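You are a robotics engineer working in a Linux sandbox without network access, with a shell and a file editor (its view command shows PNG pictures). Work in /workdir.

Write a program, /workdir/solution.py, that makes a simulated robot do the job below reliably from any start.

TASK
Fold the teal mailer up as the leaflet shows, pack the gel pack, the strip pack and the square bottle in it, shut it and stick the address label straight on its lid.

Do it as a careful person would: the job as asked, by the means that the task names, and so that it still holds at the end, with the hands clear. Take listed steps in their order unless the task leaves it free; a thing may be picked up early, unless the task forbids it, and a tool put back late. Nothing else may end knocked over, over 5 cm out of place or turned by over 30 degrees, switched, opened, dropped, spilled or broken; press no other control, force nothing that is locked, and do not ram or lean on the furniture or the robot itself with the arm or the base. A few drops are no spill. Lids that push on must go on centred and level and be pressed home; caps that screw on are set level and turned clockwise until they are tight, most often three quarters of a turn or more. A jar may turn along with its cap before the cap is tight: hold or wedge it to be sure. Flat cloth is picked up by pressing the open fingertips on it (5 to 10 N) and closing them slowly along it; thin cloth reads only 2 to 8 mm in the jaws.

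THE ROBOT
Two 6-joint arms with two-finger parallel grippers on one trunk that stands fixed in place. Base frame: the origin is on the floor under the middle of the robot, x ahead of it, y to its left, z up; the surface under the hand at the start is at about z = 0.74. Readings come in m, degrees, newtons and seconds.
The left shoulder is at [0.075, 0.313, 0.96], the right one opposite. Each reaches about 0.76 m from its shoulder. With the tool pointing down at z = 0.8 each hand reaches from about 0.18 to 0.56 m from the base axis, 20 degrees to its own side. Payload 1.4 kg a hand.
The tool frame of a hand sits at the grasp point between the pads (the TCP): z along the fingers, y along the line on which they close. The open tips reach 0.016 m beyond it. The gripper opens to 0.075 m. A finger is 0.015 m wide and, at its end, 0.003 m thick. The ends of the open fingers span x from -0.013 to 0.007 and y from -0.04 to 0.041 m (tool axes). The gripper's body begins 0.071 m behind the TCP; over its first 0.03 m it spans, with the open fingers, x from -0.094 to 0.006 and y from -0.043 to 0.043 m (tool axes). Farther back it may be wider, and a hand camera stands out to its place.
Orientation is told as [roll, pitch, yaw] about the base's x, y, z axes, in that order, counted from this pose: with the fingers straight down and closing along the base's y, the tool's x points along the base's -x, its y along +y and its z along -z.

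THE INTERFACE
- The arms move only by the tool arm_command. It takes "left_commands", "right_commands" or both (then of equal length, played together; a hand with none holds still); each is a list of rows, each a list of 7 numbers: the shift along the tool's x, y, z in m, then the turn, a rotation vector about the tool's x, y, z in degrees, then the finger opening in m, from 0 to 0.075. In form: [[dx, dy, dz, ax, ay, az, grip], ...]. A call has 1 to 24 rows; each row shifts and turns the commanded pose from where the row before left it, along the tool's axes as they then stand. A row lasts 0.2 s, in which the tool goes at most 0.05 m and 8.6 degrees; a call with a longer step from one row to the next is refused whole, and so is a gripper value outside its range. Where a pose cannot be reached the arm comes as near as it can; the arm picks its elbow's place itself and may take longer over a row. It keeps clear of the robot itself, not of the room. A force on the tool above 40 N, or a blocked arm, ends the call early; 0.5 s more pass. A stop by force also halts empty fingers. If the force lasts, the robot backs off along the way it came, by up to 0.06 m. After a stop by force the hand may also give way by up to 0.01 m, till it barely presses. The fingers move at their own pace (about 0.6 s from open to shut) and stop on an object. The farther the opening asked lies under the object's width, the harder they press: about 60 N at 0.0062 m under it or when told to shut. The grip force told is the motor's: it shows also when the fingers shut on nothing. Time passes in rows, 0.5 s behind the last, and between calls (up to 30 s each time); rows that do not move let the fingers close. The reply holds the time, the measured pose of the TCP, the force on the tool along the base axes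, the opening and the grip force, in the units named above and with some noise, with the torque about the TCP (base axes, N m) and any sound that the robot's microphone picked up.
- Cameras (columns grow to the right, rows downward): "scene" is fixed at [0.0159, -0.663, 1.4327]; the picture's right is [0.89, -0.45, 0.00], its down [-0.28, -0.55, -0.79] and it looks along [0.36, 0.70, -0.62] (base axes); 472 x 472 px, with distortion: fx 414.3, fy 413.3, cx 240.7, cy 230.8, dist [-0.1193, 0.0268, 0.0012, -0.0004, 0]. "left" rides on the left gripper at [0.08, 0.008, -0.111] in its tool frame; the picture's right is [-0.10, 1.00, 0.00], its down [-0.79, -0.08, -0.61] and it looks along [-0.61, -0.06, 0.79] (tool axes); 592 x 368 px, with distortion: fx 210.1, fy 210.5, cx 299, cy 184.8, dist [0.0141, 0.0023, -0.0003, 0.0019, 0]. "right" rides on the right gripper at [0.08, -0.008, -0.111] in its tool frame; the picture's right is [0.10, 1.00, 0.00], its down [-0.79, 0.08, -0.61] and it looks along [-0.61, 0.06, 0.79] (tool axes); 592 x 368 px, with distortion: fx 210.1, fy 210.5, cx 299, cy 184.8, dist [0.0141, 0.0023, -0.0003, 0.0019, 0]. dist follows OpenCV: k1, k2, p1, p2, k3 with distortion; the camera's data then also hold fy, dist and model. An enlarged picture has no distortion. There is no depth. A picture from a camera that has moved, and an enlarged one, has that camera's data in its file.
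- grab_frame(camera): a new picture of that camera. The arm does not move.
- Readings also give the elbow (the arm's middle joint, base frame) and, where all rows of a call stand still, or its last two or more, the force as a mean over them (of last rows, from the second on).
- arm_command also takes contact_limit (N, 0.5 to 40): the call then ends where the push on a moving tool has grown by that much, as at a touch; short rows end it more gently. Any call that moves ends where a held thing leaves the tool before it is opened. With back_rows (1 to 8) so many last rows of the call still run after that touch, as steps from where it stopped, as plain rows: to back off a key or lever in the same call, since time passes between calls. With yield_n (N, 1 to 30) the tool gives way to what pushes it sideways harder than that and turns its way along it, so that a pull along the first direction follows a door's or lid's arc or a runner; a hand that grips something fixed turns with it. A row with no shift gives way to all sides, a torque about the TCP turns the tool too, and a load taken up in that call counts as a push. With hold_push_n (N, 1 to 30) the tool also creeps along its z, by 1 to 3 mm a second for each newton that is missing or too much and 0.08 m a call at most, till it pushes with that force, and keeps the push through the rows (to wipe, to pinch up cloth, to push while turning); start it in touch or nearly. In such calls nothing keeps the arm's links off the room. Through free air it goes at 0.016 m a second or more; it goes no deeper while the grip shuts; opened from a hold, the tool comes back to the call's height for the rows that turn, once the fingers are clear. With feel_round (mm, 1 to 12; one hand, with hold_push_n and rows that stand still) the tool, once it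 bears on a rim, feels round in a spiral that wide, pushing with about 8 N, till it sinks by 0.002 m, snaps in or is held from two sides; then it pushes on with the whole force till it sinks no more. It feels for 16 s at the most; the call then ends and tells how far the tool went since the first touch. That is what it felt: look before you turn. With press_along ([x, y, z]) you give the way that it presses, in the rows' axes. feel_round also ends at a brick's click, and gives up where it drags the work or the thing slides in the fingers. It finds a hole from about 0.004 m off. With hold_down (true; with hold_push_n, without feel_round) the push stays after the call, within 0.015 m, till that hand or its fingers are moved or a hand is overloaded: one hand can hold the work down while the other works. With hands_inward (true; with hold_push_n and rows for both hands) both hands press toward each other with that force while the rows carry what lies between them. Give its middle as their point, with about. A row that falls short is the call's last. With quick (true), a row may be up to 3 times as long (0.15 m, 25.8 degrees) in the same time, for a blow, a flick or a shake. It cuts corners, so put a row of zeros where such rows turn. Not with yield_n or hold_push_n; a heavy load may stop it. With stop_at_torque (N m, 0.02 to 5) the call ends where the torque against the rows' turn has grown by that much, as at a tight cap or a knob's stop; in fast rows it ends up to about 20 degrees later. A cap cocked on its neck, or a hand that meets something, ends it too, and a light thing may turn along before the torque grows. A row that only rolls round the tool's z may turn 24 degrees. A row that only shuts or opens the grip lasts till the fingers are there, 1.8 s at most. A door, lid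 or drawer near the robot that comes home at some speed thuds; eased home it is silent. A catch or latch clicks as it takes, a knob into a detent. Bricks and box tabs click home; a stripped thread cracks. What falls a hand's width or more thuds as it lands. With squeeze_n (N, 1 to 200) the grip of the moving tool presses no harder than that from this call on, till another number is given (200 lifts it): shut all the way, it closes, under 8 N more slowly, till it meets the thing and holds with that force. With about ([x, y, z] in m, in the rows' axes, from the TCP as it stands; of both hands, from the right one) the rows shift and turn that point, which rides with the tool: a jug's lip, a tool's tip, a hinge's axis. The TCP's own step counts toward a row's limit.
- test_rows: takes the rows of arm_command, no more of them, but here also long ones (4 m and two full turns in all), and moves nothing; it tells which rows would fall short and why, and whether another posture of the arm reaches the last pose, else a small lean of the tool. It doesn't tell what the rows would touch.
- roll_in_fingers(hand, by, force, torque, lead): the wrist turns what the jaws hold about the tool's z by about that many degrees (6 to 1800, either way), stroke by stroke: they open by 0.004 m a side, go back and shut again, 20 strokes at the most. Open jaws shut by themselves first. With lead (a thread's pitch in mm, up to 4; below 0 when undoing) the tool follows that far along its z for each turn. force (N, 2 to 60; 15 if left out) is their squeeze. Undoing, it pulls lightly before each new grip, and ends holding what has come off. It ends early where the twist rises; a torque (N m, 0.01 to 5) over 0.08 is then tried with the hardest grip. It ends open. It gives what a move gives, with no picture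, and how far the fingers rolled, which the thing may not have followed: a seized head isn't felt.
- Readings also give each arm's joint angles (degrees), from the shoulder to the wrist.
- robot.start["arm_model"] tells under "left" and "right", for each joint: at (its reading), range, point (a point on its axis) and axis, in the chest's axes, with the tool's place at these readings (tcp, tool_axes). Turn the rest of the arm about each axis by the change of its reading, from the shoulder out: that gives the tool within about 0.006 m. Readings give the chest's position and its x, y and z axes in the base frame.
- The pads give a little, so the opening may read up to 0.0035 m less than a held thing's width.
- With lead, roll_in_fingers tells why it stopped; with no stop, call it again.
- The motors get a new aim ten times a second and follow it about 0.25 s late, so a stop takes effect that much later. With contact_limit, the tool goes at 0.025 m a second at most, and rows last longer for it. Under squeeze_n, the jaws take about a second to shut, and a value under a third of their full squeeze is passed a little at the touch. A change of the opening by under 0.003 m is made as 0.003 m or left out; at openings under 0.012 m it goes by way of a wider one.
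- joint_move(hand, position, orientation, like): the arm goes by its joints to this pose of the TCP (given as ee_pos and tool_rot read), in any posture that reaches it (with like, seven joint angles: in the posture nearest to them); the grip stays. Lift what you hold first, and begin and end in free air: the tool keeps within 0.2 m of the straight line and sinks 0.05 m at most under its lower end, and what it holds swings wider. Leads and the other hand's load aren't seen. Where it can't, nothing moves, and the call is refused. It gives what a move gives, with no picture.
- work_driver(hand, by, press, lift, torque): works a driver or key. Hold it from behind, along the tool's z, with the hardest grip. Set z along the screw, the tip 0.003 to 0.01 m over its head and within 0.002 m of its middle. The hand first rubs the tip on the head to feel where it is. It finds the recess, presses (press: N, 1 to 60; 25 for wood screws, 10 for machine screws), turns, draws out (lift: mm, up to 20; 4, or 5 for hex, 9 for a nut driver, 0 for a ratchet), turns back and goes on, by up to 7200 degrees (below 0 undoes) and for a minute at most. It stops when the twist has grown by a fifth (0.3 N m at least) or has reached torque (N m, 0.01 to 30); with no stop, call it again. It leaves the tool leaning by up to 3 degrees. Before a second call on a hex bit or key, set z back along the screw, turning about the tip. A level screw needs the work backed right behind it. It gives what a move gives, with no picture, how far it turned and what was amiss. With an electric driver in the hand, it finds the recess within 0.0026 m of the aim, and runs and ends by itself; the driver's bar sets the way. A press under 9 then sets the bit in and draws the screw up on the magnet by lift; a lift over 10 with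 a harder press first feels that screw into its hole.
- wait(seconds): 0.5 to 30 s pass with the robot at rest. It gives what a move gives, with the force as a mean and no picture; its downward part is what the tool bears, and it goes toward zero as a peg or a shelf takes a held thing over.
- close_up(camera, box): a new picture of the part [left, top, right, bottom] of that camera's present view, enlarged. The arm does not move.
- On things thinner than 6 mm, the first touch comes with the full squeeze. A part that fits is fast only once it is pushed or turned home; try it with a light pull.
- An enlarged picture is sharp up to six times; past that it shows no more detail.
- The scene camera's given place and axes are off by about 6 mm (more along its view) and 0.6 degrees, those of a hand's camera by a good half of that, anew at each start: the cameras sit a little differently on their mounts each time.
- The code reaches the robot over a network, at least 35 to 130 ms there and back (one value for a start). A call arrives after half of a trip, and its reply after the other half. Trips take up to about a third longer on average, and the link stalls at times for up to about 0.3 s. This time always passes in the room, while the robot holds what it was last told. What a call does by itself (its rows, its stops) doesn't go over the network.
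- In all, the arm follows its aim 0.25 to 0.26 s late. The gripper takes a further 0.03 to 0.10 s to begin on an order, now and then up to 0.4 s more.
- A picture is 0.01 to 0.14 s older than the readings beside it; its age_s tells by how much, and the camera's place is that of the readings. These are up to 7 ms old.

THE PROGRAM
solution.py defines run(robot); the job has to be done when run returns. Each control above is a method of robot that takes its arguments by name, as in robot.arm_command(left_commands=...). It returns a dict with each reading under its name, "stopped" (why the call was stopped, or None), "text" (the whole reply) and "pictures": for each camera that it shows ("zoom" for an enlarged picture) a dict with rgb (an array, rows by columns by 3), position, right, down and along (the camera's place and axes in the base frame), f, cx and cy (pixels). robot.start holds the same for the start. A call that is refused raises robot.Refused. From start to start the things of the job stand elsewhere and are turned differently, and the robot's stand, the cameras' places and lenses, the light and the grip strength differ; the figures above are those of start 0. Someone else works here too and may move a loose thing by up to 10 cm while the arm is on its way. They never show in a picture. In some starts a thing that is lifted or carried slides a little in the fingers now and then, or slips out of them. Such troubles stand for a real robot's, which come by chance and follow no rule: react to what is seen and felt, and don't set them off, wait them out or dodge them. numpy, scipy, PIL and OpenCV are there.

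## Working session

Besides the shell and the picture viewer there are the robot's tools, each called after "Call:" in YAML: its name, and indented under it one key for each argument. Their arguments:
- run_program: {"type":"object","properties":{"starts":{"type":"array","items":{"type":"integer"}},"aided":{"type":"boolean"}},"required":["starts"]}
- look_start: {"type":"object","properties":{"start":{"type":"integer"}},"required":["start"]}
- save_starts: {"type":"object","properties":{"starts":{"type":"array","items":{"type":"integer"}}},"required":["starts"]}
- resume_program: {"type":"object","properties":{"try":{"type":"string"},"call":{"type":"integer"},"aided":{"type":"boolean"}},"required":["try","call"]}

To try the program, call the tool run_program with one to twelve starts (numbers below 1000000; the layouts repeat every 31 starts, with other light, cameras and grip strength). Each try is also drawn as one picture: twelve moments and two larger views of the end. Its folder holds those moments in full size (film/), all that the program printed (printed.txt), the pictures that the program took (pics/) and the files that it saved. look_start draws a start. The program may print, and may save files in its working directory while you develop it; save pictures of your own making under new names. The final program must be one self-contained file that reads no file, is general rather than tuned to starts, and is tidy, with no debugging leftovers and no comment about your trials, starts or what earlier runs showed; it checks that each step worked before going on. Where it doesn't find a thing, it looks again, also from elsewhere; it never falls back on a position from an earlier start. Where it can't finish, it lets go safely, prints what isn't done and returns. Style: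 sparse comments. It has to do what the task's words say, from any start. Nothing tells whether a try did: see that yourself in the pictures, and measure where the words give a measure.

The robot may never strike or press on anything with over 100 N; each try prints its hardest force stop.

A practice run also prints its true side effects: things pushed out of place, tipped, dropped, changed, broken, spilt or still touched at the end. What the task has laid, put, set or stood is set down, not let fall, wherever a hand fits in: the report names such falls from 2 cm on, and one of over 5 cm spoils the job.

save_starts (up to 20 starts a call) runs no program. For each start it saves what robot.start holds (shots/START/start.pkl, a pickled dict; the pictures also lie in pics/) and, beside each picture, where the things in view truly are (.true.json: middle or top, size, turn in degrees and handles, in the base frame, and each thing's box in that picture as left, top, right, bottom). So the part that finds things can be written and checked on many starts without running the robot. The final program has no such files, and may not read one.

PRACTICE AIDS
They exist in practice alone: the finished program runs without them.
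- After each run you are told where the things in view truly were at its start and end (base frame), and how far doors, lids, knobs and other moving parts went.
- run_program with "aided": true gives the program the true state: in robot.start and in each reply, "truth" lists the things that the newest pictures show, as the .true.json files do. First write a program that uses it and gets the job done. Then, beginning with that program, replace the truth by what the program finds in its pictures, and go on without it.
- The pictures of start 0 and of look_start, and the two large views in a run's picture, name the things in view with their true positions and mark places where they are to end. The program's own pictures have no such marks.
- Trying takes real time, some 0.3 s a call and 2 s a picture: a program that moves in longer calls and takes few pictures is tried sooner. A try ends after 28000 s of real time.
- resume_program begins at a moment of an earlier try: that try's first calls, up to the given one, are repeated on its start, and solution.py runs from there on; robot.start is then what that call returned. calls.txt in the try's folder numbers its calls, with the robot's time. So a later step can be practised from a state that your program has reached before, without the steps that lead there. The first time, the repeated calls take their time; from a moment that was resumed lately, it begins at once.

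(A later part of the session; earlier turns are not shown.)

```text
truly, at the start (base frame, m): teal mailer middle [0.463, 0.005, 0.741], turned -92.0 degrees; gel pack middle [0.575, 0.401, 0.748], turned 18.0 degrees; teal mailer inside top [0.467, 0.005, 0.743], turned -92.0 degrees; strip pack middle [0.446, 0.375, 0.748], turned 92.0 degrees; square bottle middle [0.378, 0.274, 0.755], turned 161.0 degrees; address label middle [0.491, -0.381, 0.815], turned -102.0 degrees; teal mailer left front ear middle [0.385, 0.126, 0.741], turned to -0.0 degrees (shut 90.0, open 0.0); teal mailer left inner wall middle [0.469, 0.196, 0.741], turned to 0.0 degrees (shut 90.0, open 0.0); teal mailer left wall top middle [0.468, 0.164, 0.741], turned to 0.0 degrees (shut 90.0, open 0.0); teal mailer left outer wall middle [0.467, 0.132, 0.741], turned to -0.0 degrees (shut 90.0, open 0.0); teal mailer right front ear middle [0.378, -0.112, 0.741], turned to -0.0 degrees (shut 90.0, open 0.0); teal mailer front wall middle [0.381, 0.007, 0.741], turned to 0.0 degrees (shut 90.0, open 0.0); teal mailer left back ear middle [0.548, 0.121, 0.741], turned to 0.0 degrees (shut 90.0, open 0.0); teal mailer right outer wall middle [0.46, -0.123, 0.741], turned to -0.0 degrees (shut 90.0, open 0.0); teal mailer right wall top middle [0.459, -0.155, 0.741], turned to 0.0 degrees (shut 90.0, open 0.0); teal mailer right inner wall middle [0.458, -0.187, 0.741], turned to 0.0 degrees (shut 90.0, open 0.0)
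truly, at the end (base frame, m): teal mailer middle [0.391, 0.003, 0.741], turned -88.0 degrees; address label middle [0.398, -0.026, 0.8], turned -82.0 degrees; teal mailer right wall top middle [0.394, -0.092, 0.8], turned to 80.4 degrees (shut 90.0, open 0.0); teal mailer left wall top middle [0.388, 0.098, 0.8], turned to 80.2 degrees (shut 90.0, open 0.0); teal mailer left front ear middle [0.358, 0.097, 0.769], turned to 89.5 degrees (shut 90.0, open 0.0); teal mailer right outer wall middle [0.395, -0.096, 0.771], turned to 89.6 degrees (shut 90.0, open 0.0); teal mailer left outer wall middle [0.388, 0.101, 0.771], turned to 89.6 degrees (shut 90.0, open 0.0); teal mailer right inner wall middle [0.394, -0.089, 0.772], turned to 98.8 degrees (shut 90.0, open 0.0); teal mailer left inner wall middle [0.389, 0.094, 0.772], turned to 99.0 degrees (shut 90.0, open 0.0); teal mailer left lid wing middle [0.39, 0.085, 0.777], turned to 103.3 degrees (shut 90.0, open 0.0); label feeder middle [0.527, -0.389, 0.777], turned -102.0 degrees; teal mailer lid middle [0.392, 0.003, 0.797], turned to 91.4 degrees (shut 90.0, open 0.0); teal mailer front wall middle [0.337, 0.001, 0.77], turned to 89.2 degrees (shut 90.0, open 0.0); teal mailer tuck flap middle [0.34, 0.001, 0.769], turned to 88.2 degrees (shut 90.0, open 0.0); teal mailer back wall middle [0.445, 0.004, 0.771], turned to 91.2 degrees (shut 90.0, open 0.0)
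truly, parts that move: teal mailer left front ear turns from 90 (shut) to 0 (open) degrees: -0 at the start, -54.6 to 143 on the way, 89.5 at the end; teal mailer left inner wall turns from 90 (shut) to 0 (open) degrees: 0 at the start, 0 to 110.2 on the way, 99 at the end; teal mailer left wall top turns from 90 (shut) to 0 (open) degrees: 0 at the start, 0 to 98.5 on the way, 80.2 at the end; teal mailer left outer wall turns from 90 (shut) to 0 (open) degrees: -0 at the start, -0 to 90.4 on the way, 89.6 at the end; teal mailer right front ear turns from 90 (shut) to 0 (open) degrees: -0 at the start, -54.6 to 139.4 on the way, 89.5 at the end; teal mailer front wall turns from 90 (shut) to 0 (open) degrees: 0 at the start, 0 to 155.2 on the way, 89.2 at the end; teal mailer left back ear turns from 90 (shut) to 0 (open) degrees: 0 at the start, -0.3 to 150.6 on the way, 89.5 at the end; teal mailer right outer wall turns from 90 (shut) to 0 (open) degrees: -0 at the start, -0 to 90.5 on the way, 89.6 at the end

start 8: the program ran to its end; ended at 1005 s after 644 calls; force stops 0; side effects: none; picture: runs/091_start8/film.png
truly, at the start (base frame, m): teal mailer middle [0.306, 0.038, 0.741], turned -103.0 degrees; gel pack middle [0.53, 0.139, 0.75], turned -23.0 degrees; teal mailer inside top [0.31, 0.037, 0.743], turned -103.0 degrees; strip pack middle [0.548, 0.256, 0.748], turned -48.0 degrees; square bottle middle [0.305, 0.366, 0.755], turned 125.0 degrees; address label middle [0.378, -0.392, 0.815], turned -59.0 degrees; teal mailer right back ear middle [0.358, -0.097, 0.741], turned to -0.0 degrees (shut 90.0, open 0.0); teal mailer right outer wall middle [0.277, -0.086, 0.741], turned to 0.0 degrees (shut 90.0, open 0.0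); teal mailer right wall top middle [0.27, -0.118, 0.741], turned to 0.0 degrees (shut 90.0, open 0.0); teal mailer right inner wall middle [0.262, -0.149, 0.741], turned to 0.0 degrees (shut 90.0, open 0.0); teal mailer right lid wing middle [0.442, -0.106, 0.741], turned to 0.0 degrees (shut 90.0, open 0.0); teal mailer back wall middle [0.387, 0.019, 0.741], turned to 0.0 degrees (shut 90.0, open 0.0); teal mailer right front ear middle [0.2, -0.059, 0.741], turned to 0.0 degrees (shut 90.0, open 0.0); teal mailer lid middle [0.466, 0.0, 0.741], turned to -0.0 degrees (shut 90.0, open 0.0); teal mailer front wall middle [0.226, 0.057, 0.741], turned to 0.0 degrees (shut 90.0, open 0.0); teal mailer left front ear middle [0.254, 0.172, 0.741], turned to -0.0 degrees (shut 90.0, open 0.0)
truly, at the end (base frame, m): teal mailer middle [0.391, -0.004, 0.741], turned -91.0 degrees; address label middle [0.389, -0.027, 0.799], turned -80.0 degrees; label feeder middle [0.411, -0.374, 0.777], turned -57.0 degrees; teal mailer right wall top middle [0.39, -0.099, 0.8], turned to 79.3 degrees (shut 90.0, open 0.0); teal mailer left wall top middle [0.392, 0.091, 0.8], turned to 80.3 degrees (shut 90.0, open 0.0); teal mailer left front ear middle [0.362, 0.091, 0.769], turned to 89.5 degrees (shut 90.0, open 0.0); teal mailer right outer wall middle [0.39, -0.103, 0.771], turned to 89.6 degrees (shut 90.0, open 0.0); teal mailer right inner wall middle [0.39, -0.096, 0.772], turned to 99.9 degrees (shut 90.0, open 0.0); teal mailer left outer wall middle [0.392, 0.094, 0.771], turned to 89.6 degrees (shut 90.0, open 0.0); teal mailer left inner wall middle [0.392, 0.087, 0.772], turned to 98.9 degrees (shut 90.0, open 0.0); teal mailer left lid wing middle [0.393, 0.083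, 0.776], turned to 89.0 degrees (shut 90.0, open 0.0); teal mailer lid middle [0.391, -0.004, 0.797], turned to 91.2 degrees (shut 90.0, open 0.0); teal mailer front wall middle [0.337, -0.003, 0.77], turned to 89.1 degrees (shut 90.0, open 0.0); teal mailer tuck flap middle [0.34, -0.003, 0.769], turned to 88.3 degrees (shut 90.0, open 0.0); teal mailer back wall middle [0.444, -0.005, 0.771], turned to 91.3 degrees (shut 90.0, open 0.0)
truly, parts that move: teal mailer right back ear turns from 90 (shut) to 0 (open) degrees: -0 at the start, -0.1 to 146.2 on the way, 89.5 at the end; teal mailer right outer wall turns from 90 (shut) to 0 (open) degrees: 0 at the start, 0 to 90.4 on the way, 89.6 at the end; teal mailer right wall top turns from 90 (shut) to 0 (open) degrees: 0 at the start, 0 to 99.1 on the way, 79.3 at the end; teal mailer right inner wall turns from 90 (shut) to 0 (open) degrees: 0 at the start, 0 to 110.9 on the way, 99.9 at the end; teal mailer right lid wing turns from 90 (shut) to 0 (open) degrees: 0 at the start, -0.6 to 172 on the way, 103.2 at the end; teal mailer back wall turns from 90 (shut) to 0 (open) degrees: 0 at the start, -0.5 to 133.8 on the way, 91.3 at the end; teal mailer right front ear turns from 90 (shut) to 0 (open) degrees: 0 at the start, -54 to 142.2 on the way, 89.5 at the end; teal mailer lid turns from 90 (shut) to 0 (open) degrees: -0 at the start, -2.3 to 91.4 on the way, 91.2 at the end

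start 11: the program ran to its end; ended at 903 s after 590 calls; force stops 0; side effects: none; picture: runs/091_start11/film.png
truly, at the start (base frame, m): teal mailer middle [0.402, 0.042, 0.741], turned -83.0 degrees; gel pack middle [0.583, 0.184, 0.751], turned 113.0 degrees; teal mailer inside top [0.406, 0.043, 0.743], turned -83.0 degrees; strip pack middle [0.535, 0.328, 0.748], turned -71.0 degrees; square bottle middle [0.415, 0.261, 0.758], turned 93.0 degrees; address label middle [0.413, -0.413, 0.815], turned -115.0 degrees; teal mailer right front ear middle [0.336, -0.086, 0.741], turned to -0.0 degrees (shut 90.0, open 0.0); teal mailer front wall middle [0.32, 0.032, 0.741], turned to -0.0 degrees (shut 90.0, open 0.0); teal mailer right outer wall middle [0.418, -0.084, 0.741], turned to -0.0 degrees (shut 90.0, open 0.0); teal mailer right wall top middle [0.423, -0.116, 0.741], turned to 0.0 degrees (shut 90.0, open 0.0); teal mailer right inner wall middle [0.427, -0.148, 0.741], turned to 0.0 degrees (shut 90.0, open 0.0); teal mailer left front ear middle [0.306, 0.149, 0.741], turned to -0.0 degrees (shut 90.0, open 0.0); teal mailer right back ear middle [0.498, -0.065, 0.741], turned to 0.0 degrees (shut 90.0, open 0.0); teal mailer back wall middle [0.485, 0.053, 0.741], turned to -0.0 degrees (shut 90.0, open 0.0); teal mailer left outer wall middle [0.386, 0.169, 0.741], turned to -0.0 degrees (shut 90.0, open 0.0); manifold lid middle [0.393, 0.724, 0.765], turned -90.0 degrees
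truly, at the end (base frame, m): teal mailer middle [0.375, -0.007, 0.741], turned -89.0 degrees; address label middle [0.376, -0.033, 0.8], turned -82.0 degrees; teal mailer right wall top middle [0.376, -0.103, 0.8], turned to 80.6 degrees (shut 90.0, open 0.0); teal mailer right front ear middle [0.346, -0.103, 0.769], turned to 89.5 degrees (shut 90.0, open 0.0); teal mailer left wall top middle [0.373, 0.088, 0.8], turned to 81.3 degrees (shut 90.0, open 0.0); teal mailer right outer wall middle [0.376, -0.106, 0.771], turned to 89.6 degrees (shut 90.0, open 0.0); label feeder middle [0.445, -0.429, 0.777], turned -115.0 degrees; teal mailer right inner wall middle [0.376, -0.099, 0.772], turned to 98.6 degrees (shut 90.0, open 0.0); teal mailer right lid wing middle [0.377, -0.089, 0.777], turned to 103.2 degrees (shut 90.0, open 0.0); teal mailer left front ear middle [0.342, 0.087, 0.769], turned to 89.5 degrees (shut 90.0, open 0.0); teal mailer left outer wall middle [0.373, 0.091, 0.771], turned to 89.6 degrees (shut 90.0, open 0.0); teal mailer left inner wall middle [0.373, 0.084, 0.772], turned to 97.9 degrees (shut 90.0, open 0.0); teal mailer left lid wing middle [0.374, 0.075, 0.777], turned to 103.2 degrees (shut 90.0, open 0.0); teal mailer lid middle [0.375, -0.007, 0.797], turned to 91.4 degrees (shut 90.0, open 0.0); teal mailer front wall middle [0.32, -0.008, 0.77], turned to 89.3 degrees (shut 90.0, open 0.0); teal mailer tuck flap middle [0.323, -0.008, 0.769], turned to 88.2 degrees (shut 90.0, open 0.0)
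truly, parts that move: teal mailer right front ear turns from 90 (shut) to 0 (open) degrees: -0 at the start, -52.1 to 140 on the way, 89.5 at the end; teal mailer front wall turns from 90 (shut) to 0 (open) degrees: -0 at the start, -0 to 154.5 on the way, 89.3 at the end; teal mailer right outer wall turns from 90 (shut) to 0 (open) degrees: -0 at the start, -0.9 to 90.5 on the way, 89.6 at the end; teal mailer right wall top turns from 90 (shut) to 0 (open) degrees: 0 at the start, 0 to 98.3 on the way, 80.6 at the end; teal mailer right inner wall turns from 90 (shut) to 0 (open) degrees: 0 at the start, 0 to 109.1 on the way, 98.6 at the end; teal mailer left front ear turns from 90 (shut) to 0 (open) degrees: -0 at the start, -52.1 to 161.4 on the way, 89.5 at the end; teal mailer right back ear turns from 90 (shut) to 0 (open) degrees: 0 at the start, -0.1 to 147 on the way, 89.5 at the end; teal mailer back wall turns from 90 (shut) to 0 (open) degrees: -0 at the start, -0.2 to 132.9 on the way, 91.2 at the end

start 13: the program ran to its end; ended at 1135 s after 738 calls; force stops 0; side effects: none; picture: runs/091_start13/film.png
truly, at the start (base frame, m): teal mailer middle [0.435, 0.066, 0.741], turned -91.0 degrees; gel pack middle [0.612, 0.172, 0.751], turned 9.0 degrees; teal mailer inside top [0.439, 0.066, 0.743], turned -91.0 degrees; strip pack middle [0.574, 0.297, 0.748], turned -85.0 degrees; square bottle middle [0.378, 0.334, 0.755], turned -178.0 degrees; address label middle [0.402, -0.438, 0.815], turned -76.0 degrees; teal mailer right front ear middle [0.352, -0.052, 0.742], turned to -0.0 degrees (shut 90.0, open 0.0); teal mailer left front ear middle [0.355, 0.185, 0.741], turned to -0.0 degrees (shut 90.0, open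 0.0); teal mailer right outer wall middle [0.434, -0.062, 0.742], turned to -0.0 degrees (shut 90.0, open 0.0); teal mailer right wall top middle [0.433, -0.094, 0.742], turned to -0.0 degrees (shut 90.0, open 0.0); teal mailer right inner wall middle [0.433, -0.126, 0.742], turned to -0.0 degrees (shut 90.0, open 0.0); teal mailer left inner wall middle [0.437, 0.257, 0.742], turned to -0.0 degrees (shut 90.0, open 0.0); teal mailer left wall top middle [0.437, 0.225, 0.742], turned to -0.0 degrees (shut 90.0, open 0.0); teal mailer left outer wall middle [0.437, 0.193, 0.742], turned to 0.0 degrees (shut 90.0, open 0.0); teal mailer front wall middle [0.352, 0.067, 0.742], turned to -0.0 degrees (shut 90.0, open 0.0); teal mailer right back ear middle [0.515, -0.054, 0.741], turned to 0.0 degrees (shut 90.0, open 0.0)
truly, at the end (base frame, m): teal mailer middle [0.377, -0.014, 0.741], turned -91.0 degrees; address label middle [0.376, -0.039, 0.799], turned -82.0 degrees; teal mailer right wall top middle [0.376, -0.109, 0.8], turned to 80.6 degrees (shut 90.0, open 0.0); teal mailer left wall top middle [0.379, 0.082, 0.8], turned to 80.2 degrees (shut 90.0, open 0.0); label feeder middle [0.439, -0.431, 0.777], turned -74.0 degrees; teal mailer right front ear middle [0.345, -0.108, 0.77], turned to 89.5 degrees (shut 90.0, open 0.0); teal mailer right outer wall middle [0.376, -0.112, 0.771], turned to 89.6 degrees (shut 90.0, open 0.0); teal mailer right inner wall middle [0.376, -0.105, 0.772], turned to 98.6 degrees (shut 90.0, open 0.0); teal mailer left front ear middle [0.348, 0.082, 0.77], turned to 89.5 degrees (shut 90.0, open 0.0); teal mailer right lid wing middle [0.377, -0.096, 0.777], turned to 103.2 degrees (shut 90.0, open 0.0); teal mailer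 left outer wall middle [0.379, 0.085, 0.771], turned to 89.6 degrees (shut 90.0, open 0.0); teal mailer left inner wall middle [0.379, 0.078, 0.772], turned to 99.0 degrees (shut 90.0, open 0.0); teal mailer left lid wing middle [0.379, 0.059, 0.782], turned to 134.1 degrees (shut 90.0, open 0.0); teal mailer lid middle [0.378, -0.014, 0.797], turned to 91.4 degrees (shut 90.0, open 0.0); teal mailer front wall middle [0.323, -0.013, 0.77], turned to 89.0 degrees (shut 90.0, open 0.0); teal mailer tuck flap middle [0.326, -0.013, 0.769], turned to 88.2 degrees (shut 90.0, open 0.0)
truly, parts that move: teal mailer right front ear turns from 90 (shut) to 0 (open) degrees: -0 at the start, -51.2 to 142.8 on the way, 89.5 at the end; teal mailer left front ear turns from 90 (shut) to 0 (open) degrees: -0 at the start, -51.2 to 162.9 on the way, 89.5 at the end; teal mailer right outer wall turns from 90 (shut) to 0 (open) degrees: -0 at the start, -0 to 90.5 on the way, 89.6 at the end; teal mailer right wall top turns from 90 (shut) to 0 (open) degrees: -0 at the start, -0 to 98.3 on the way, 80.6 at the end; teal mailer right inner wall turns from 90 (shut) to 0 (open) degrees: -0 at the start, -0 to 111.4 on the way, 98.6 at the end; teal mailer left inner wall turns from 90 (shut) to 0 (open) degrees: -0 at the start, -0 to 106.9 on the way, 99 at the end; teal mailer left wall top turns from 90 (shut) to 0 (open) degrees: -0 at the start, -0 to 98.3 on the way, 80.2 at the end; teal mailer left outer wall turns from 90 (shut) to 0 (open) degrees: 0 at the start, 0 to 90.5 on the way, 89.6 at the end
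```

```bash
cd /workdir; ls; ls src dev exp | head -120; wc -l src/*.py; ls runs | tail -15
```

```text
dev
exp
pics
runs
shots
solution.py
src
start0
dev:
build.py
calib.pkl
calib.py
calib2.py
devtools.py
dry.py
dryall.sh
ed.py
geom.py
last.sh
layouts.pkl
lib.py
logs.sh
mont.py
old_f_fold.py
old_sweep.py
part.sh
rect.py
show.sh
summ.py
sysid.py
sysid2.py
sysid3.py
t.py
tips.py
top.py
trunk.py

exp:
e1.py
e10.py
e11.py
e12.py
e13.py
e14.py
e15.py
e16.py
e17.py
e18.py
e19.py
e2.py
e20.py
e21.py
e22.py
e23.py
e24.py
e25.py
e26.py
e27.py
e28.py
e29.py
e3.py
e30.py
e31.py
e32.py
e33.py
e34.py
e35.py
e36.py
e37.py
e38.py
e39.py
e4.py
e40.py
e41.py
e42.py
e43.py
e44.py
e45.py
e46.py
e47.py
e48.py
e49.py
e5.py
e50.py
e51.py
e52.py
e53.py
e54.py
e55.py
e56.py
e57.py
e6.py
e7.py
e8.py
e9.py

src:
a_geom.py
b_arm.py
c_model.py
c_room.py
d_sight.py
d_things.py
e_job.py
f_fold.py
g_lid.py
h_pack.py
j_label.py
    92 src/a_geom.py
   221 src/b_arm.py
    75 src/c_model.py
   122 src/c_room.py
   299 src/d_sight.py
   142 src/d_things.py
   222 src/e_job.py
   587 src/f_fold.py
   176 src/g_lid.py
   231 src/h_pack.py
   308 src/j_label.py
  2475 total
090_start4
090_start6
090_start7
091_start11
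091_start13
091_start16
091_start18
091_start2
091_start20
091_start23
091_start3
091_start30
091_start4
091_start7
091_start8
```

```bash
cd /workdir; cat src/j_label.py
```

```text
# ---------------------------------------------------------------- the label
# Its frame: y runs from the edge that stands off the feeder to the top of the text.

LABEL_PLACE = flat(20, 0, 0, 58.5)
LABEL_CORNERS = np.array([(46, -46, 0), (46, 46, 0), (-46, 46, 0), (-46, -46, 0)], float)
DIAGONAL, ACROSS = unit((-1, 1, 0)), unit((1, 1, 0))
SHUT_BOX = np.vstack([block((-99.8, 99.8), (-55.5, 55.5), (0,)), block((-99.8, 99.8), (-52.5, 55.5), (59.5,))])


def along_outline(corners, count=14):
    return np.vstack([np.linspace(a, b, count + 2)[1:-1] for a, b in zip(corners, np.roll(corners, -1, 0))])


def filled(mask):
    """The largest part of a mask, without its holes."""
    out = np.zeros(mask.shape, 'u1')
    contours = cv2.findContours(mask.astype('u1'), cv2.RETR_EXTERNAL, cv2.CHAIN_APPROX_NONE)[0]
    return cv2.drawContours(out, sorted(contours, key=cv2.contourArea)[-1:], -1, 1, -1)


def label_pixels(shot, expected):
    """The bright patch at and round the place where the label is expected."""
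    core, near = (np.zeros(shot.light.shape, 'u1') for _ in range(2))
    for mask, scale in ((core, 0.7), (near, 1.7)):
        corners = apply(expected, LABEL_CORNERS * scale)
        cv2.fillConvexPoly(mask, np.clip(shot.project(corners), -2000, 2000).astype('i4'), 1)
    white = shot.kinds['white'] & (shot.masked < 0.5)
    if (white & (core > 0)).sum() < 0.3 * core.sum() + 1:
        return core * 0
    bright = cv2.blur(shot.light, (3, 3)) > 0.8 * np.percentile(shot.light[white & (core > 0)], 70)
    patch = shot.kinds['white'] & morph(morph(bright, cv2.MORPH_OPEN, 2), cv2.MORPH_CLOSE, 17) & (near > 0)
    count, parts = cv2.connectedComponents(morph(patch, cv2.MORPH_OPEN, 13).astype('u1'))
    return filled(parts == 1 + np.bincount(parts[core > 0], minlength=count + 1)[1:].argmax())


def fit_outline(views, outline, spread):
    """Values that lay an outline on the masks' borders in the views (shot, mask, hidden), and the share that agrees."""
    fields = [cv2.blur(cv2.distanceTransform(1 - mask, cv2.DIST_L2, 5) - cv2.distanceTransform(mask, cv2.DIST_L2, 5), (3, 3))
              for _, mask, _ in views]

    def misses(u):
        points = outline(u * spread)
        return np.concatenate([sample(field, shot.project(points)) * apply(inv(shot.T), points)[:, 2] / shot.picture['f']
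                               for (shot, _, _), field in zip(views, fields)])

    u = np.zeros(len(spread))
    for reach in (16, 12, 8, 6, 4, 3, 2, 1.5, 1.5):
        shown = np.concatenate([shot.within(uv) & (sample(hidden, uv) < 0.5)
                                for shot, _, hidden in views for uv in [shot.project(outline(u * spread))]])
        r, J = misses(u), slopes(misses, u)
        w = shown / (1 + (r / reach) ** 2) ** 2 / reach ** 2
        u = u - np.linalg.solve(np.eye(len(u)) + J.T @ (J * w[:, None]), u + J.T @ (w * r))
    return u * spread, (abs(misses(u))[shown] < 2).sum() / max(shown.sum(), len(shown) / 2)


def drooping(points, along, across):
    """Points of the label where it hangs from its first corner."""
    return points - Z * (along * (points @ DIAGONAL / 130 + 0.5) ** 2 + across * (points @ ACROSS / 65) ** 2)[:, None]


class Corner:
    """A pinch on the right corner of the label's free edge."""
    AT = vec(33, -31, 0)

    def __init__(self, flip, slant, bend, slope):
        self.flip, self.slant, self.bend, self.slope = flip, slant, bend, slope
        self.ahead = vec(-sin(slant), cos(slant), 0)
        self.local = pose(self.AT, np.c_[np.cross(flip * Z, self.ahead), flip * Z, self.ahead])

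    def lifting(self, label, bend, shift, grip=0):
        """The corner bent up, and moved along and off the label."""
        return Aim(label @ pose((0, *shift)) @ about(self.AT + Y * 16, X * -bend) @ self.local, grip, touch=(LABEL,))

    def reaching(self, label, back):
        """The open fingers level with the label's free edge."""
        aim = self.lifting(label, self.bend, (-16 * (1 - cos(self.bend)), -16 * sin(self.bend) + 3), 28)
        aim.T = shifted(aim.T, label[:3, :3] @ self.ahead * -back)
        return aim

    def peeling(self, label):
        return [self.lifting(label, bend, shift) for bend, shift in ((45, (0, 3)), (55, (10, 22)), (55, (25, 50)), (50, (30, 85)))]

    def over(self, lid, height):
        """The held label's pose, with the pinch this high over its place."""
        return shifted(lid, Z * height) @ about(self.AT, ACROSS * -self.slope)


class Labeller(Packer):
    # Over the lid: the left fingertips' x, y and height, and the hand's yaw and lean.
    VIEWS = (20, 0, 170, 90, 22), (-90, 10, 150, 70, 25)
    LAID = 9

    def on_lid(self, x, y, z, yaw, lean, toward=0, press=0):
        return Aim(self.sight.place @ hand((x, y, z), yaw, lean, toward), 0, -Z * press, touch=NAMES)

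    def box_in(self, shot):
        """Where the shut mailer stands by one picture, and the share of its outline that agrees."""
        place = self.sight.place
        rim = along_outline(SHUT_BOX[cv2.convexHull(shot.project(apply(place, SHUT_BOX)).astype('f4'), returnPoints=False)[:, 0]])
        hidden = np.maximum(shot.masked, morph(shot.label, cv2.MORPH_DILATE, 9))
        mask = filled(morph(shot.card + shot.label > 0, cv2.MORPH_CLOSE, 13))
        values, share = fit_outline([(shot, mask, hidden)], lambda v: apply(place @ flat(*v), rim), vec(8, 8, 4, 1.5))
        return place @ flat(*values), share

    def watch(self, label):
        """Two pictures of the shut mailer from above; each camera's pose is put right by the mailer's outline."""
        def viewing(*values):
            return [{self.left: self.on_lid(*values)}]

        shots, places = [], []
        for view in self.VIEWS:
            self.travel(self.left, self.plan_scenes(viewing, view, (20, 15, 20, 20, 15))[0][self.left], rest=2)
            shot = self.sight.zoom('left', apply(self.sight.place, np.vstack([SHUT_BOX, SHUT_BOX * (0.8, 1, 2)])), 14)
            self.finder.sort_pixels(shot)
            keep_shots(self, 'watch', [shot])
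            shot.label = label_pixels(shot, self.sight.place @ LABEL_PLACE if label is None else label)
            place, share = self.box_in(shot)
            log('box', share, (inv(self.sight.place) @ place)[:3, 3], bearing((inv(self.sight.place) @ place)[:, 0]))
            if share < 0.4:
                return None
            shots.append(shot)
            places.append(place)
        self.sight.expect_place(blend(*places, 0.5), 2)
        for shot, place in zip(shots, places):
            shot.T = self.sight.place @ inv(place) @ shot.T
        return shots

    def watch_box(self, label=None):
        for _ in range(3):
            shots = self.watch(label)
            if shots:
                return shots
            self.sight.expect_place(self.covering([self.sight.shoot('left'), self.sight.shoot('scene')]), 6)
        raise Failure('the mailer does not look shut')

    def lid_angle(self, shots):
        """The fold of the lid at which its print looks alike from both sides."""
        def likeness(angle):
            points = apply(self.lid_frame(angle), block(np.arange(-92, -25, 0.7), np.arange(135, 210, 0.7), (-HALF,)))
            return np.corrcoef([sample(shot.light, shot.project(points)) for shot in shots])[0, 1]

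        return max(range(60, 100), key=likeness)

    def press_lid(self, x, most):
        """Presses on the lid near its front edge, rocking a little, till it is down."""
        arm = self.right

        def pressing(yaw, lean, toward):
            return [{arm: self.on_lid(x, -34, z, yaw, lean, toward, press)} for z, press in ((115, 0), (85, 0), (59.5, 5))]

        above, near, down = (scene[arm] for scene in self.plan_scenes(pressing, (90, 12, 180), (60, 12, 60)))
        self.travel(arm, above, near)
        self.go(arm, down, speed=30, rest=2)
        for press in np.linspace(7, most, 3):
            if arm.at[2, 3] > TABLE + 62:
                self.go(arm, *[Aim(shifted(down.T, self.way(d)), 0, -Z * press * share) for d, share in (
                    (X * 9, 0.5), (X * -9, 1), (Y * 9, 0.5), (Y * -6, 1), (Y * 0, 1))], speed=40, rest=3)
                snap(self, 'repress', ('left',), arm=arm)
        self.go(arm, down, rest=10)
        self.go(arm, near, above, speed=60)
        self.park(arm)

    def make_sure_shut(self):
        self.park(self.right)
        for x, most in ((0, 12), (-45, 15), (45, 18), (0, 22), (None, None)):
            angle = self.lid_angle(self.watch_box())
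            log('lid', angle, ang('lid'))
            if angle > 90:
                return
            if x is None or angle < 68:
                raise Failure('the lid does not go down')
            self.park(self.left)
            self.press_lid(x, most)

    def label_in(self, shots, expected, spread):
        """The corners of the label as the pictures show it, or None."""
        def shaped(points, v):
            return apply(expected @ about(Corner.AT, v[3:6]) @ pose(v[:3]), drooping(points, *v[6:]))

        rim = along_outline(LABEL_CORNERS)
        values, share = fit_outline([(shot, shot.label, shot.masked) for shot in shots], lambda v: shaped(rim, v), spread)
        log('label', share, values)
        return shaped(LABEL_CORNERS, values) if share > 0.55 else None

    def label_error(self, corners):
        """The corners' offsets from their places on the lid, and the label's turn against its place."""
        seen = apply(inv(self.sight.place @ LABEL_PLACE), corners)
        return seen - LABEL_CORNERS, bearing((np.sum(LABEL_CORNERS * seen), np.cross(LABEL_CORNERS, seen)[:, 2].sum()))

    def spot_label(self):
        arm = self.right
        for _ in range(3):
            old = self.places[LABEL]
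            ahead = bearing(old[:3, 3] - (60, -300, 0))
            self.travel(arm, Aim(in_reach(arm, hand(old[:3, 3] + Z * 70, ahead, 8)), 75), rest=2)
            shots = [self.glance(arm)]
            keep_shots(self, 'feeder', shots)
            if not self.find(LABEL, shots, old):
                self.seek(arm, LABEL)
            elif np.linalg.norm((self.places[LABEL] - old)[:3, 3]) < 30:
                return self.places[LABEL]
        raise Failure('the label is not to be seen')

    def peel_label(self):
        arm, label, lid = self.right, self.spot_label(), self.sight.place @ LABEL_PLACE

        def labelling(*stance):
            corner = Corner(*stance)
            laid = corner.over(lid, self.LAID) @ corner.local
            return [{arm: aim} for aim in (corner.reaching(label, 45), corner.reaching(label, 0), corner.peeling(label)[-1],
                                           Aim(shifted(laid, Z * 90), 0), Aim(laid, 0, touch=NAMES),
                                           Aim(backed(laid, 35), 12, touch=NAMES))]

        corner = Corner(*self.plan(labelling, (30, 32, 22), (35, 12, 18), SIGNS[1]))
        self.travel(arm, corner.reaching(label, 45), rest=2)
        self.go(arm, corner.reaching(label, 0), speed=60, rest=2)
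        snap(self, 'reached', ('right',), arm=arm)
        self.go(arm, corner.lifting(label, corner.bend, (0, -3)), rest=3)
        self.go(arm, *corner.peeling(label), speed=30)
        hover = corner.over(lid, 35 + 112 * sin(corner.slope)) @ corner.local
        self.go(arm, *joint_line(arm, arm.goal, shifted(hover, Z * 40)), hover, speed=100, rest=2)
        return corner

    def lay_label(self, corner):
        """Brings the label's lowest corner over its place, sets it down there and lowers the rest; False if none is held."""
        arm = self.right
        for left in range(4, -1, -1):
            held = arm.at @ inv(corner.local)
            corners = self.label_in(self.watch_box(held @ about(Corner.AT, ACROSS * -12)), held, vec(8, 8, 5, 10, 10, 10, 15, 8))
            if corners is None:
                return False
            offsets, skew = self.label_error(corners)
            log('hover', offsets.ravel(), skew, label_truth(self))
            height = offsets[2, 2]
            fix = pose(self.way(-offsets[2])) @ about(corners[2], Z * -skew)
            if not left or np.linalg.norm(offsets[2, :2]) < 2.5 and abs(skew) < 2 and height < 18:
                break
            self.go(arm, shifted(fix @ arm.at, Z * 11), speed=40, rest=2)
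        save(self, 'hover')
        lid, start = self.sight.place @ LABEL_PLACE, fix @ arm.at
        pivot = apply(lid, LABEL_CORNERS[2])
        first = start[:3, 3] - pivot
        last = unit(first * (1, 1, 0)) * (np.linalg.norm(first) - 1.5) + Z * self.LAID
        self.go(arm, shifted(start, Z * 6), start, speed=15, rest=1)
        snap(self, 'touch', ('left',), arm=arm); log(label_truth(self))
        swing = unit(np.linspace(first, last, 7)) * np.linspace(*np.linalg.norm([first, last], axis=1), 7)[:, None]
        self.go(arm, *[pose(pivot + p, start) for p in swing[1:]], speed=20, rest=2)
        snap(self, 'laid', ('left',), arm=arm); log(label_truth(self))
        return True

    def release_label(self):
        arm, helper = self.right, self.left

        def pinning(yaw, lean, toward):
            return [{helper: self.on_lid(10, 8, z, yaw, lean, toward, press)} for z, press in ((95, 0), (66, 0), (58.5, 7))]

        above, near, pinned = (scene[helper] for scene in self.plan_scenes(pinning, (60, 22, 20), (50, 15, 50)))
        self.travel(helper, above, near)
        self.go(helper, pinned.T, pinned, speed=25, rest=1)
        self.go(arm, Aim(shifted(arm.goal, Z * 4), 12), rest=3)
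        snap(self, 'open', ('left',), arm=arm)
        self.go(arm, backed(arm.goal, 35), speed=40)
        snap(self, 'out', ('left',), arm=arm); log(label_truth(self))
        self.go(arm, shifted(arm.goal, Z * 50))
        self.go(helper, pinned.T, above, speed=60)

    def smooth_label(self):
        """One hand holds the mailer down while the other strokes the label, from its middle outward."""
        arm, holder = self.right, self.left

        def stroking(lean, yaw, own_lean, toward):
            held = self.on_lid(-68, 0, 58.5, yaw, own_lean, toward, 11)
            return [{holder: held, arm: self.on_lid(x, y, 58.5, 90, lean, 180, 4)} for x, y in ((-20, 0), (60, 38), (60, -38))]

        lean, *stance = self.plan(stroking, (15, 70, 28, 0), (12, 40, 12, 40))
        held = stroking(lean, *stance)[0][holder]
        self.travel(holder, Aim(shifted(held.T, Z * 35), 0), shifted(held.T, Z * 8))
        self.go(holder, held.T, held, speed=30)
        middle = self.on_lid(20, 0, 58.5, 90, lean, 180).T
        self.travel(arm, Aim(shifted(middle, Z * 35), 0))
        for s in (1, -1):
            self.go(arm, shifted(middle, Z * 8), middle, speed=50)
            lanes = [(20 + 40 * x * (-1) ** k, s * 12.5 * k) for k in range(4) for x in (1, -1)]
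            self.go(arm, *[self.on_lid(x, y, 58.5, 90, lean, 180, 4) for x, y in [(20, 0)] + lanes], speed=50)
            snap(self, 'wiped', ('left',), arm=arm); log(label_truth(self))
            self.go(arm, arm.goal, shifted(arm.goal, Z * 25), speed=60)
        self.go(holder, held.T, shifted(held.T, Z * 35), speed=60)
        self.park(arm)

    def stick_label(self):
        self.make_sure_shut()
        for _ in range(3):
            if self.lay_label(self.peel_label()):
                break
            self.park(self.right)
        else:
            raise Failure('the label does not come off its feeder')
        self.release_label()
        self.smooth_label()
        corners = self.label_in(self.watch_box(), self.sight.place @ LABEL_PLACE, vec(6, 6, 1, 1, 1, 5, 1, 1))
        offsets, skew = self.label_error(corners)
        log('done', offsets.mean(0), skew, label_truth(self))


class Job(Labeller):
    pass
```

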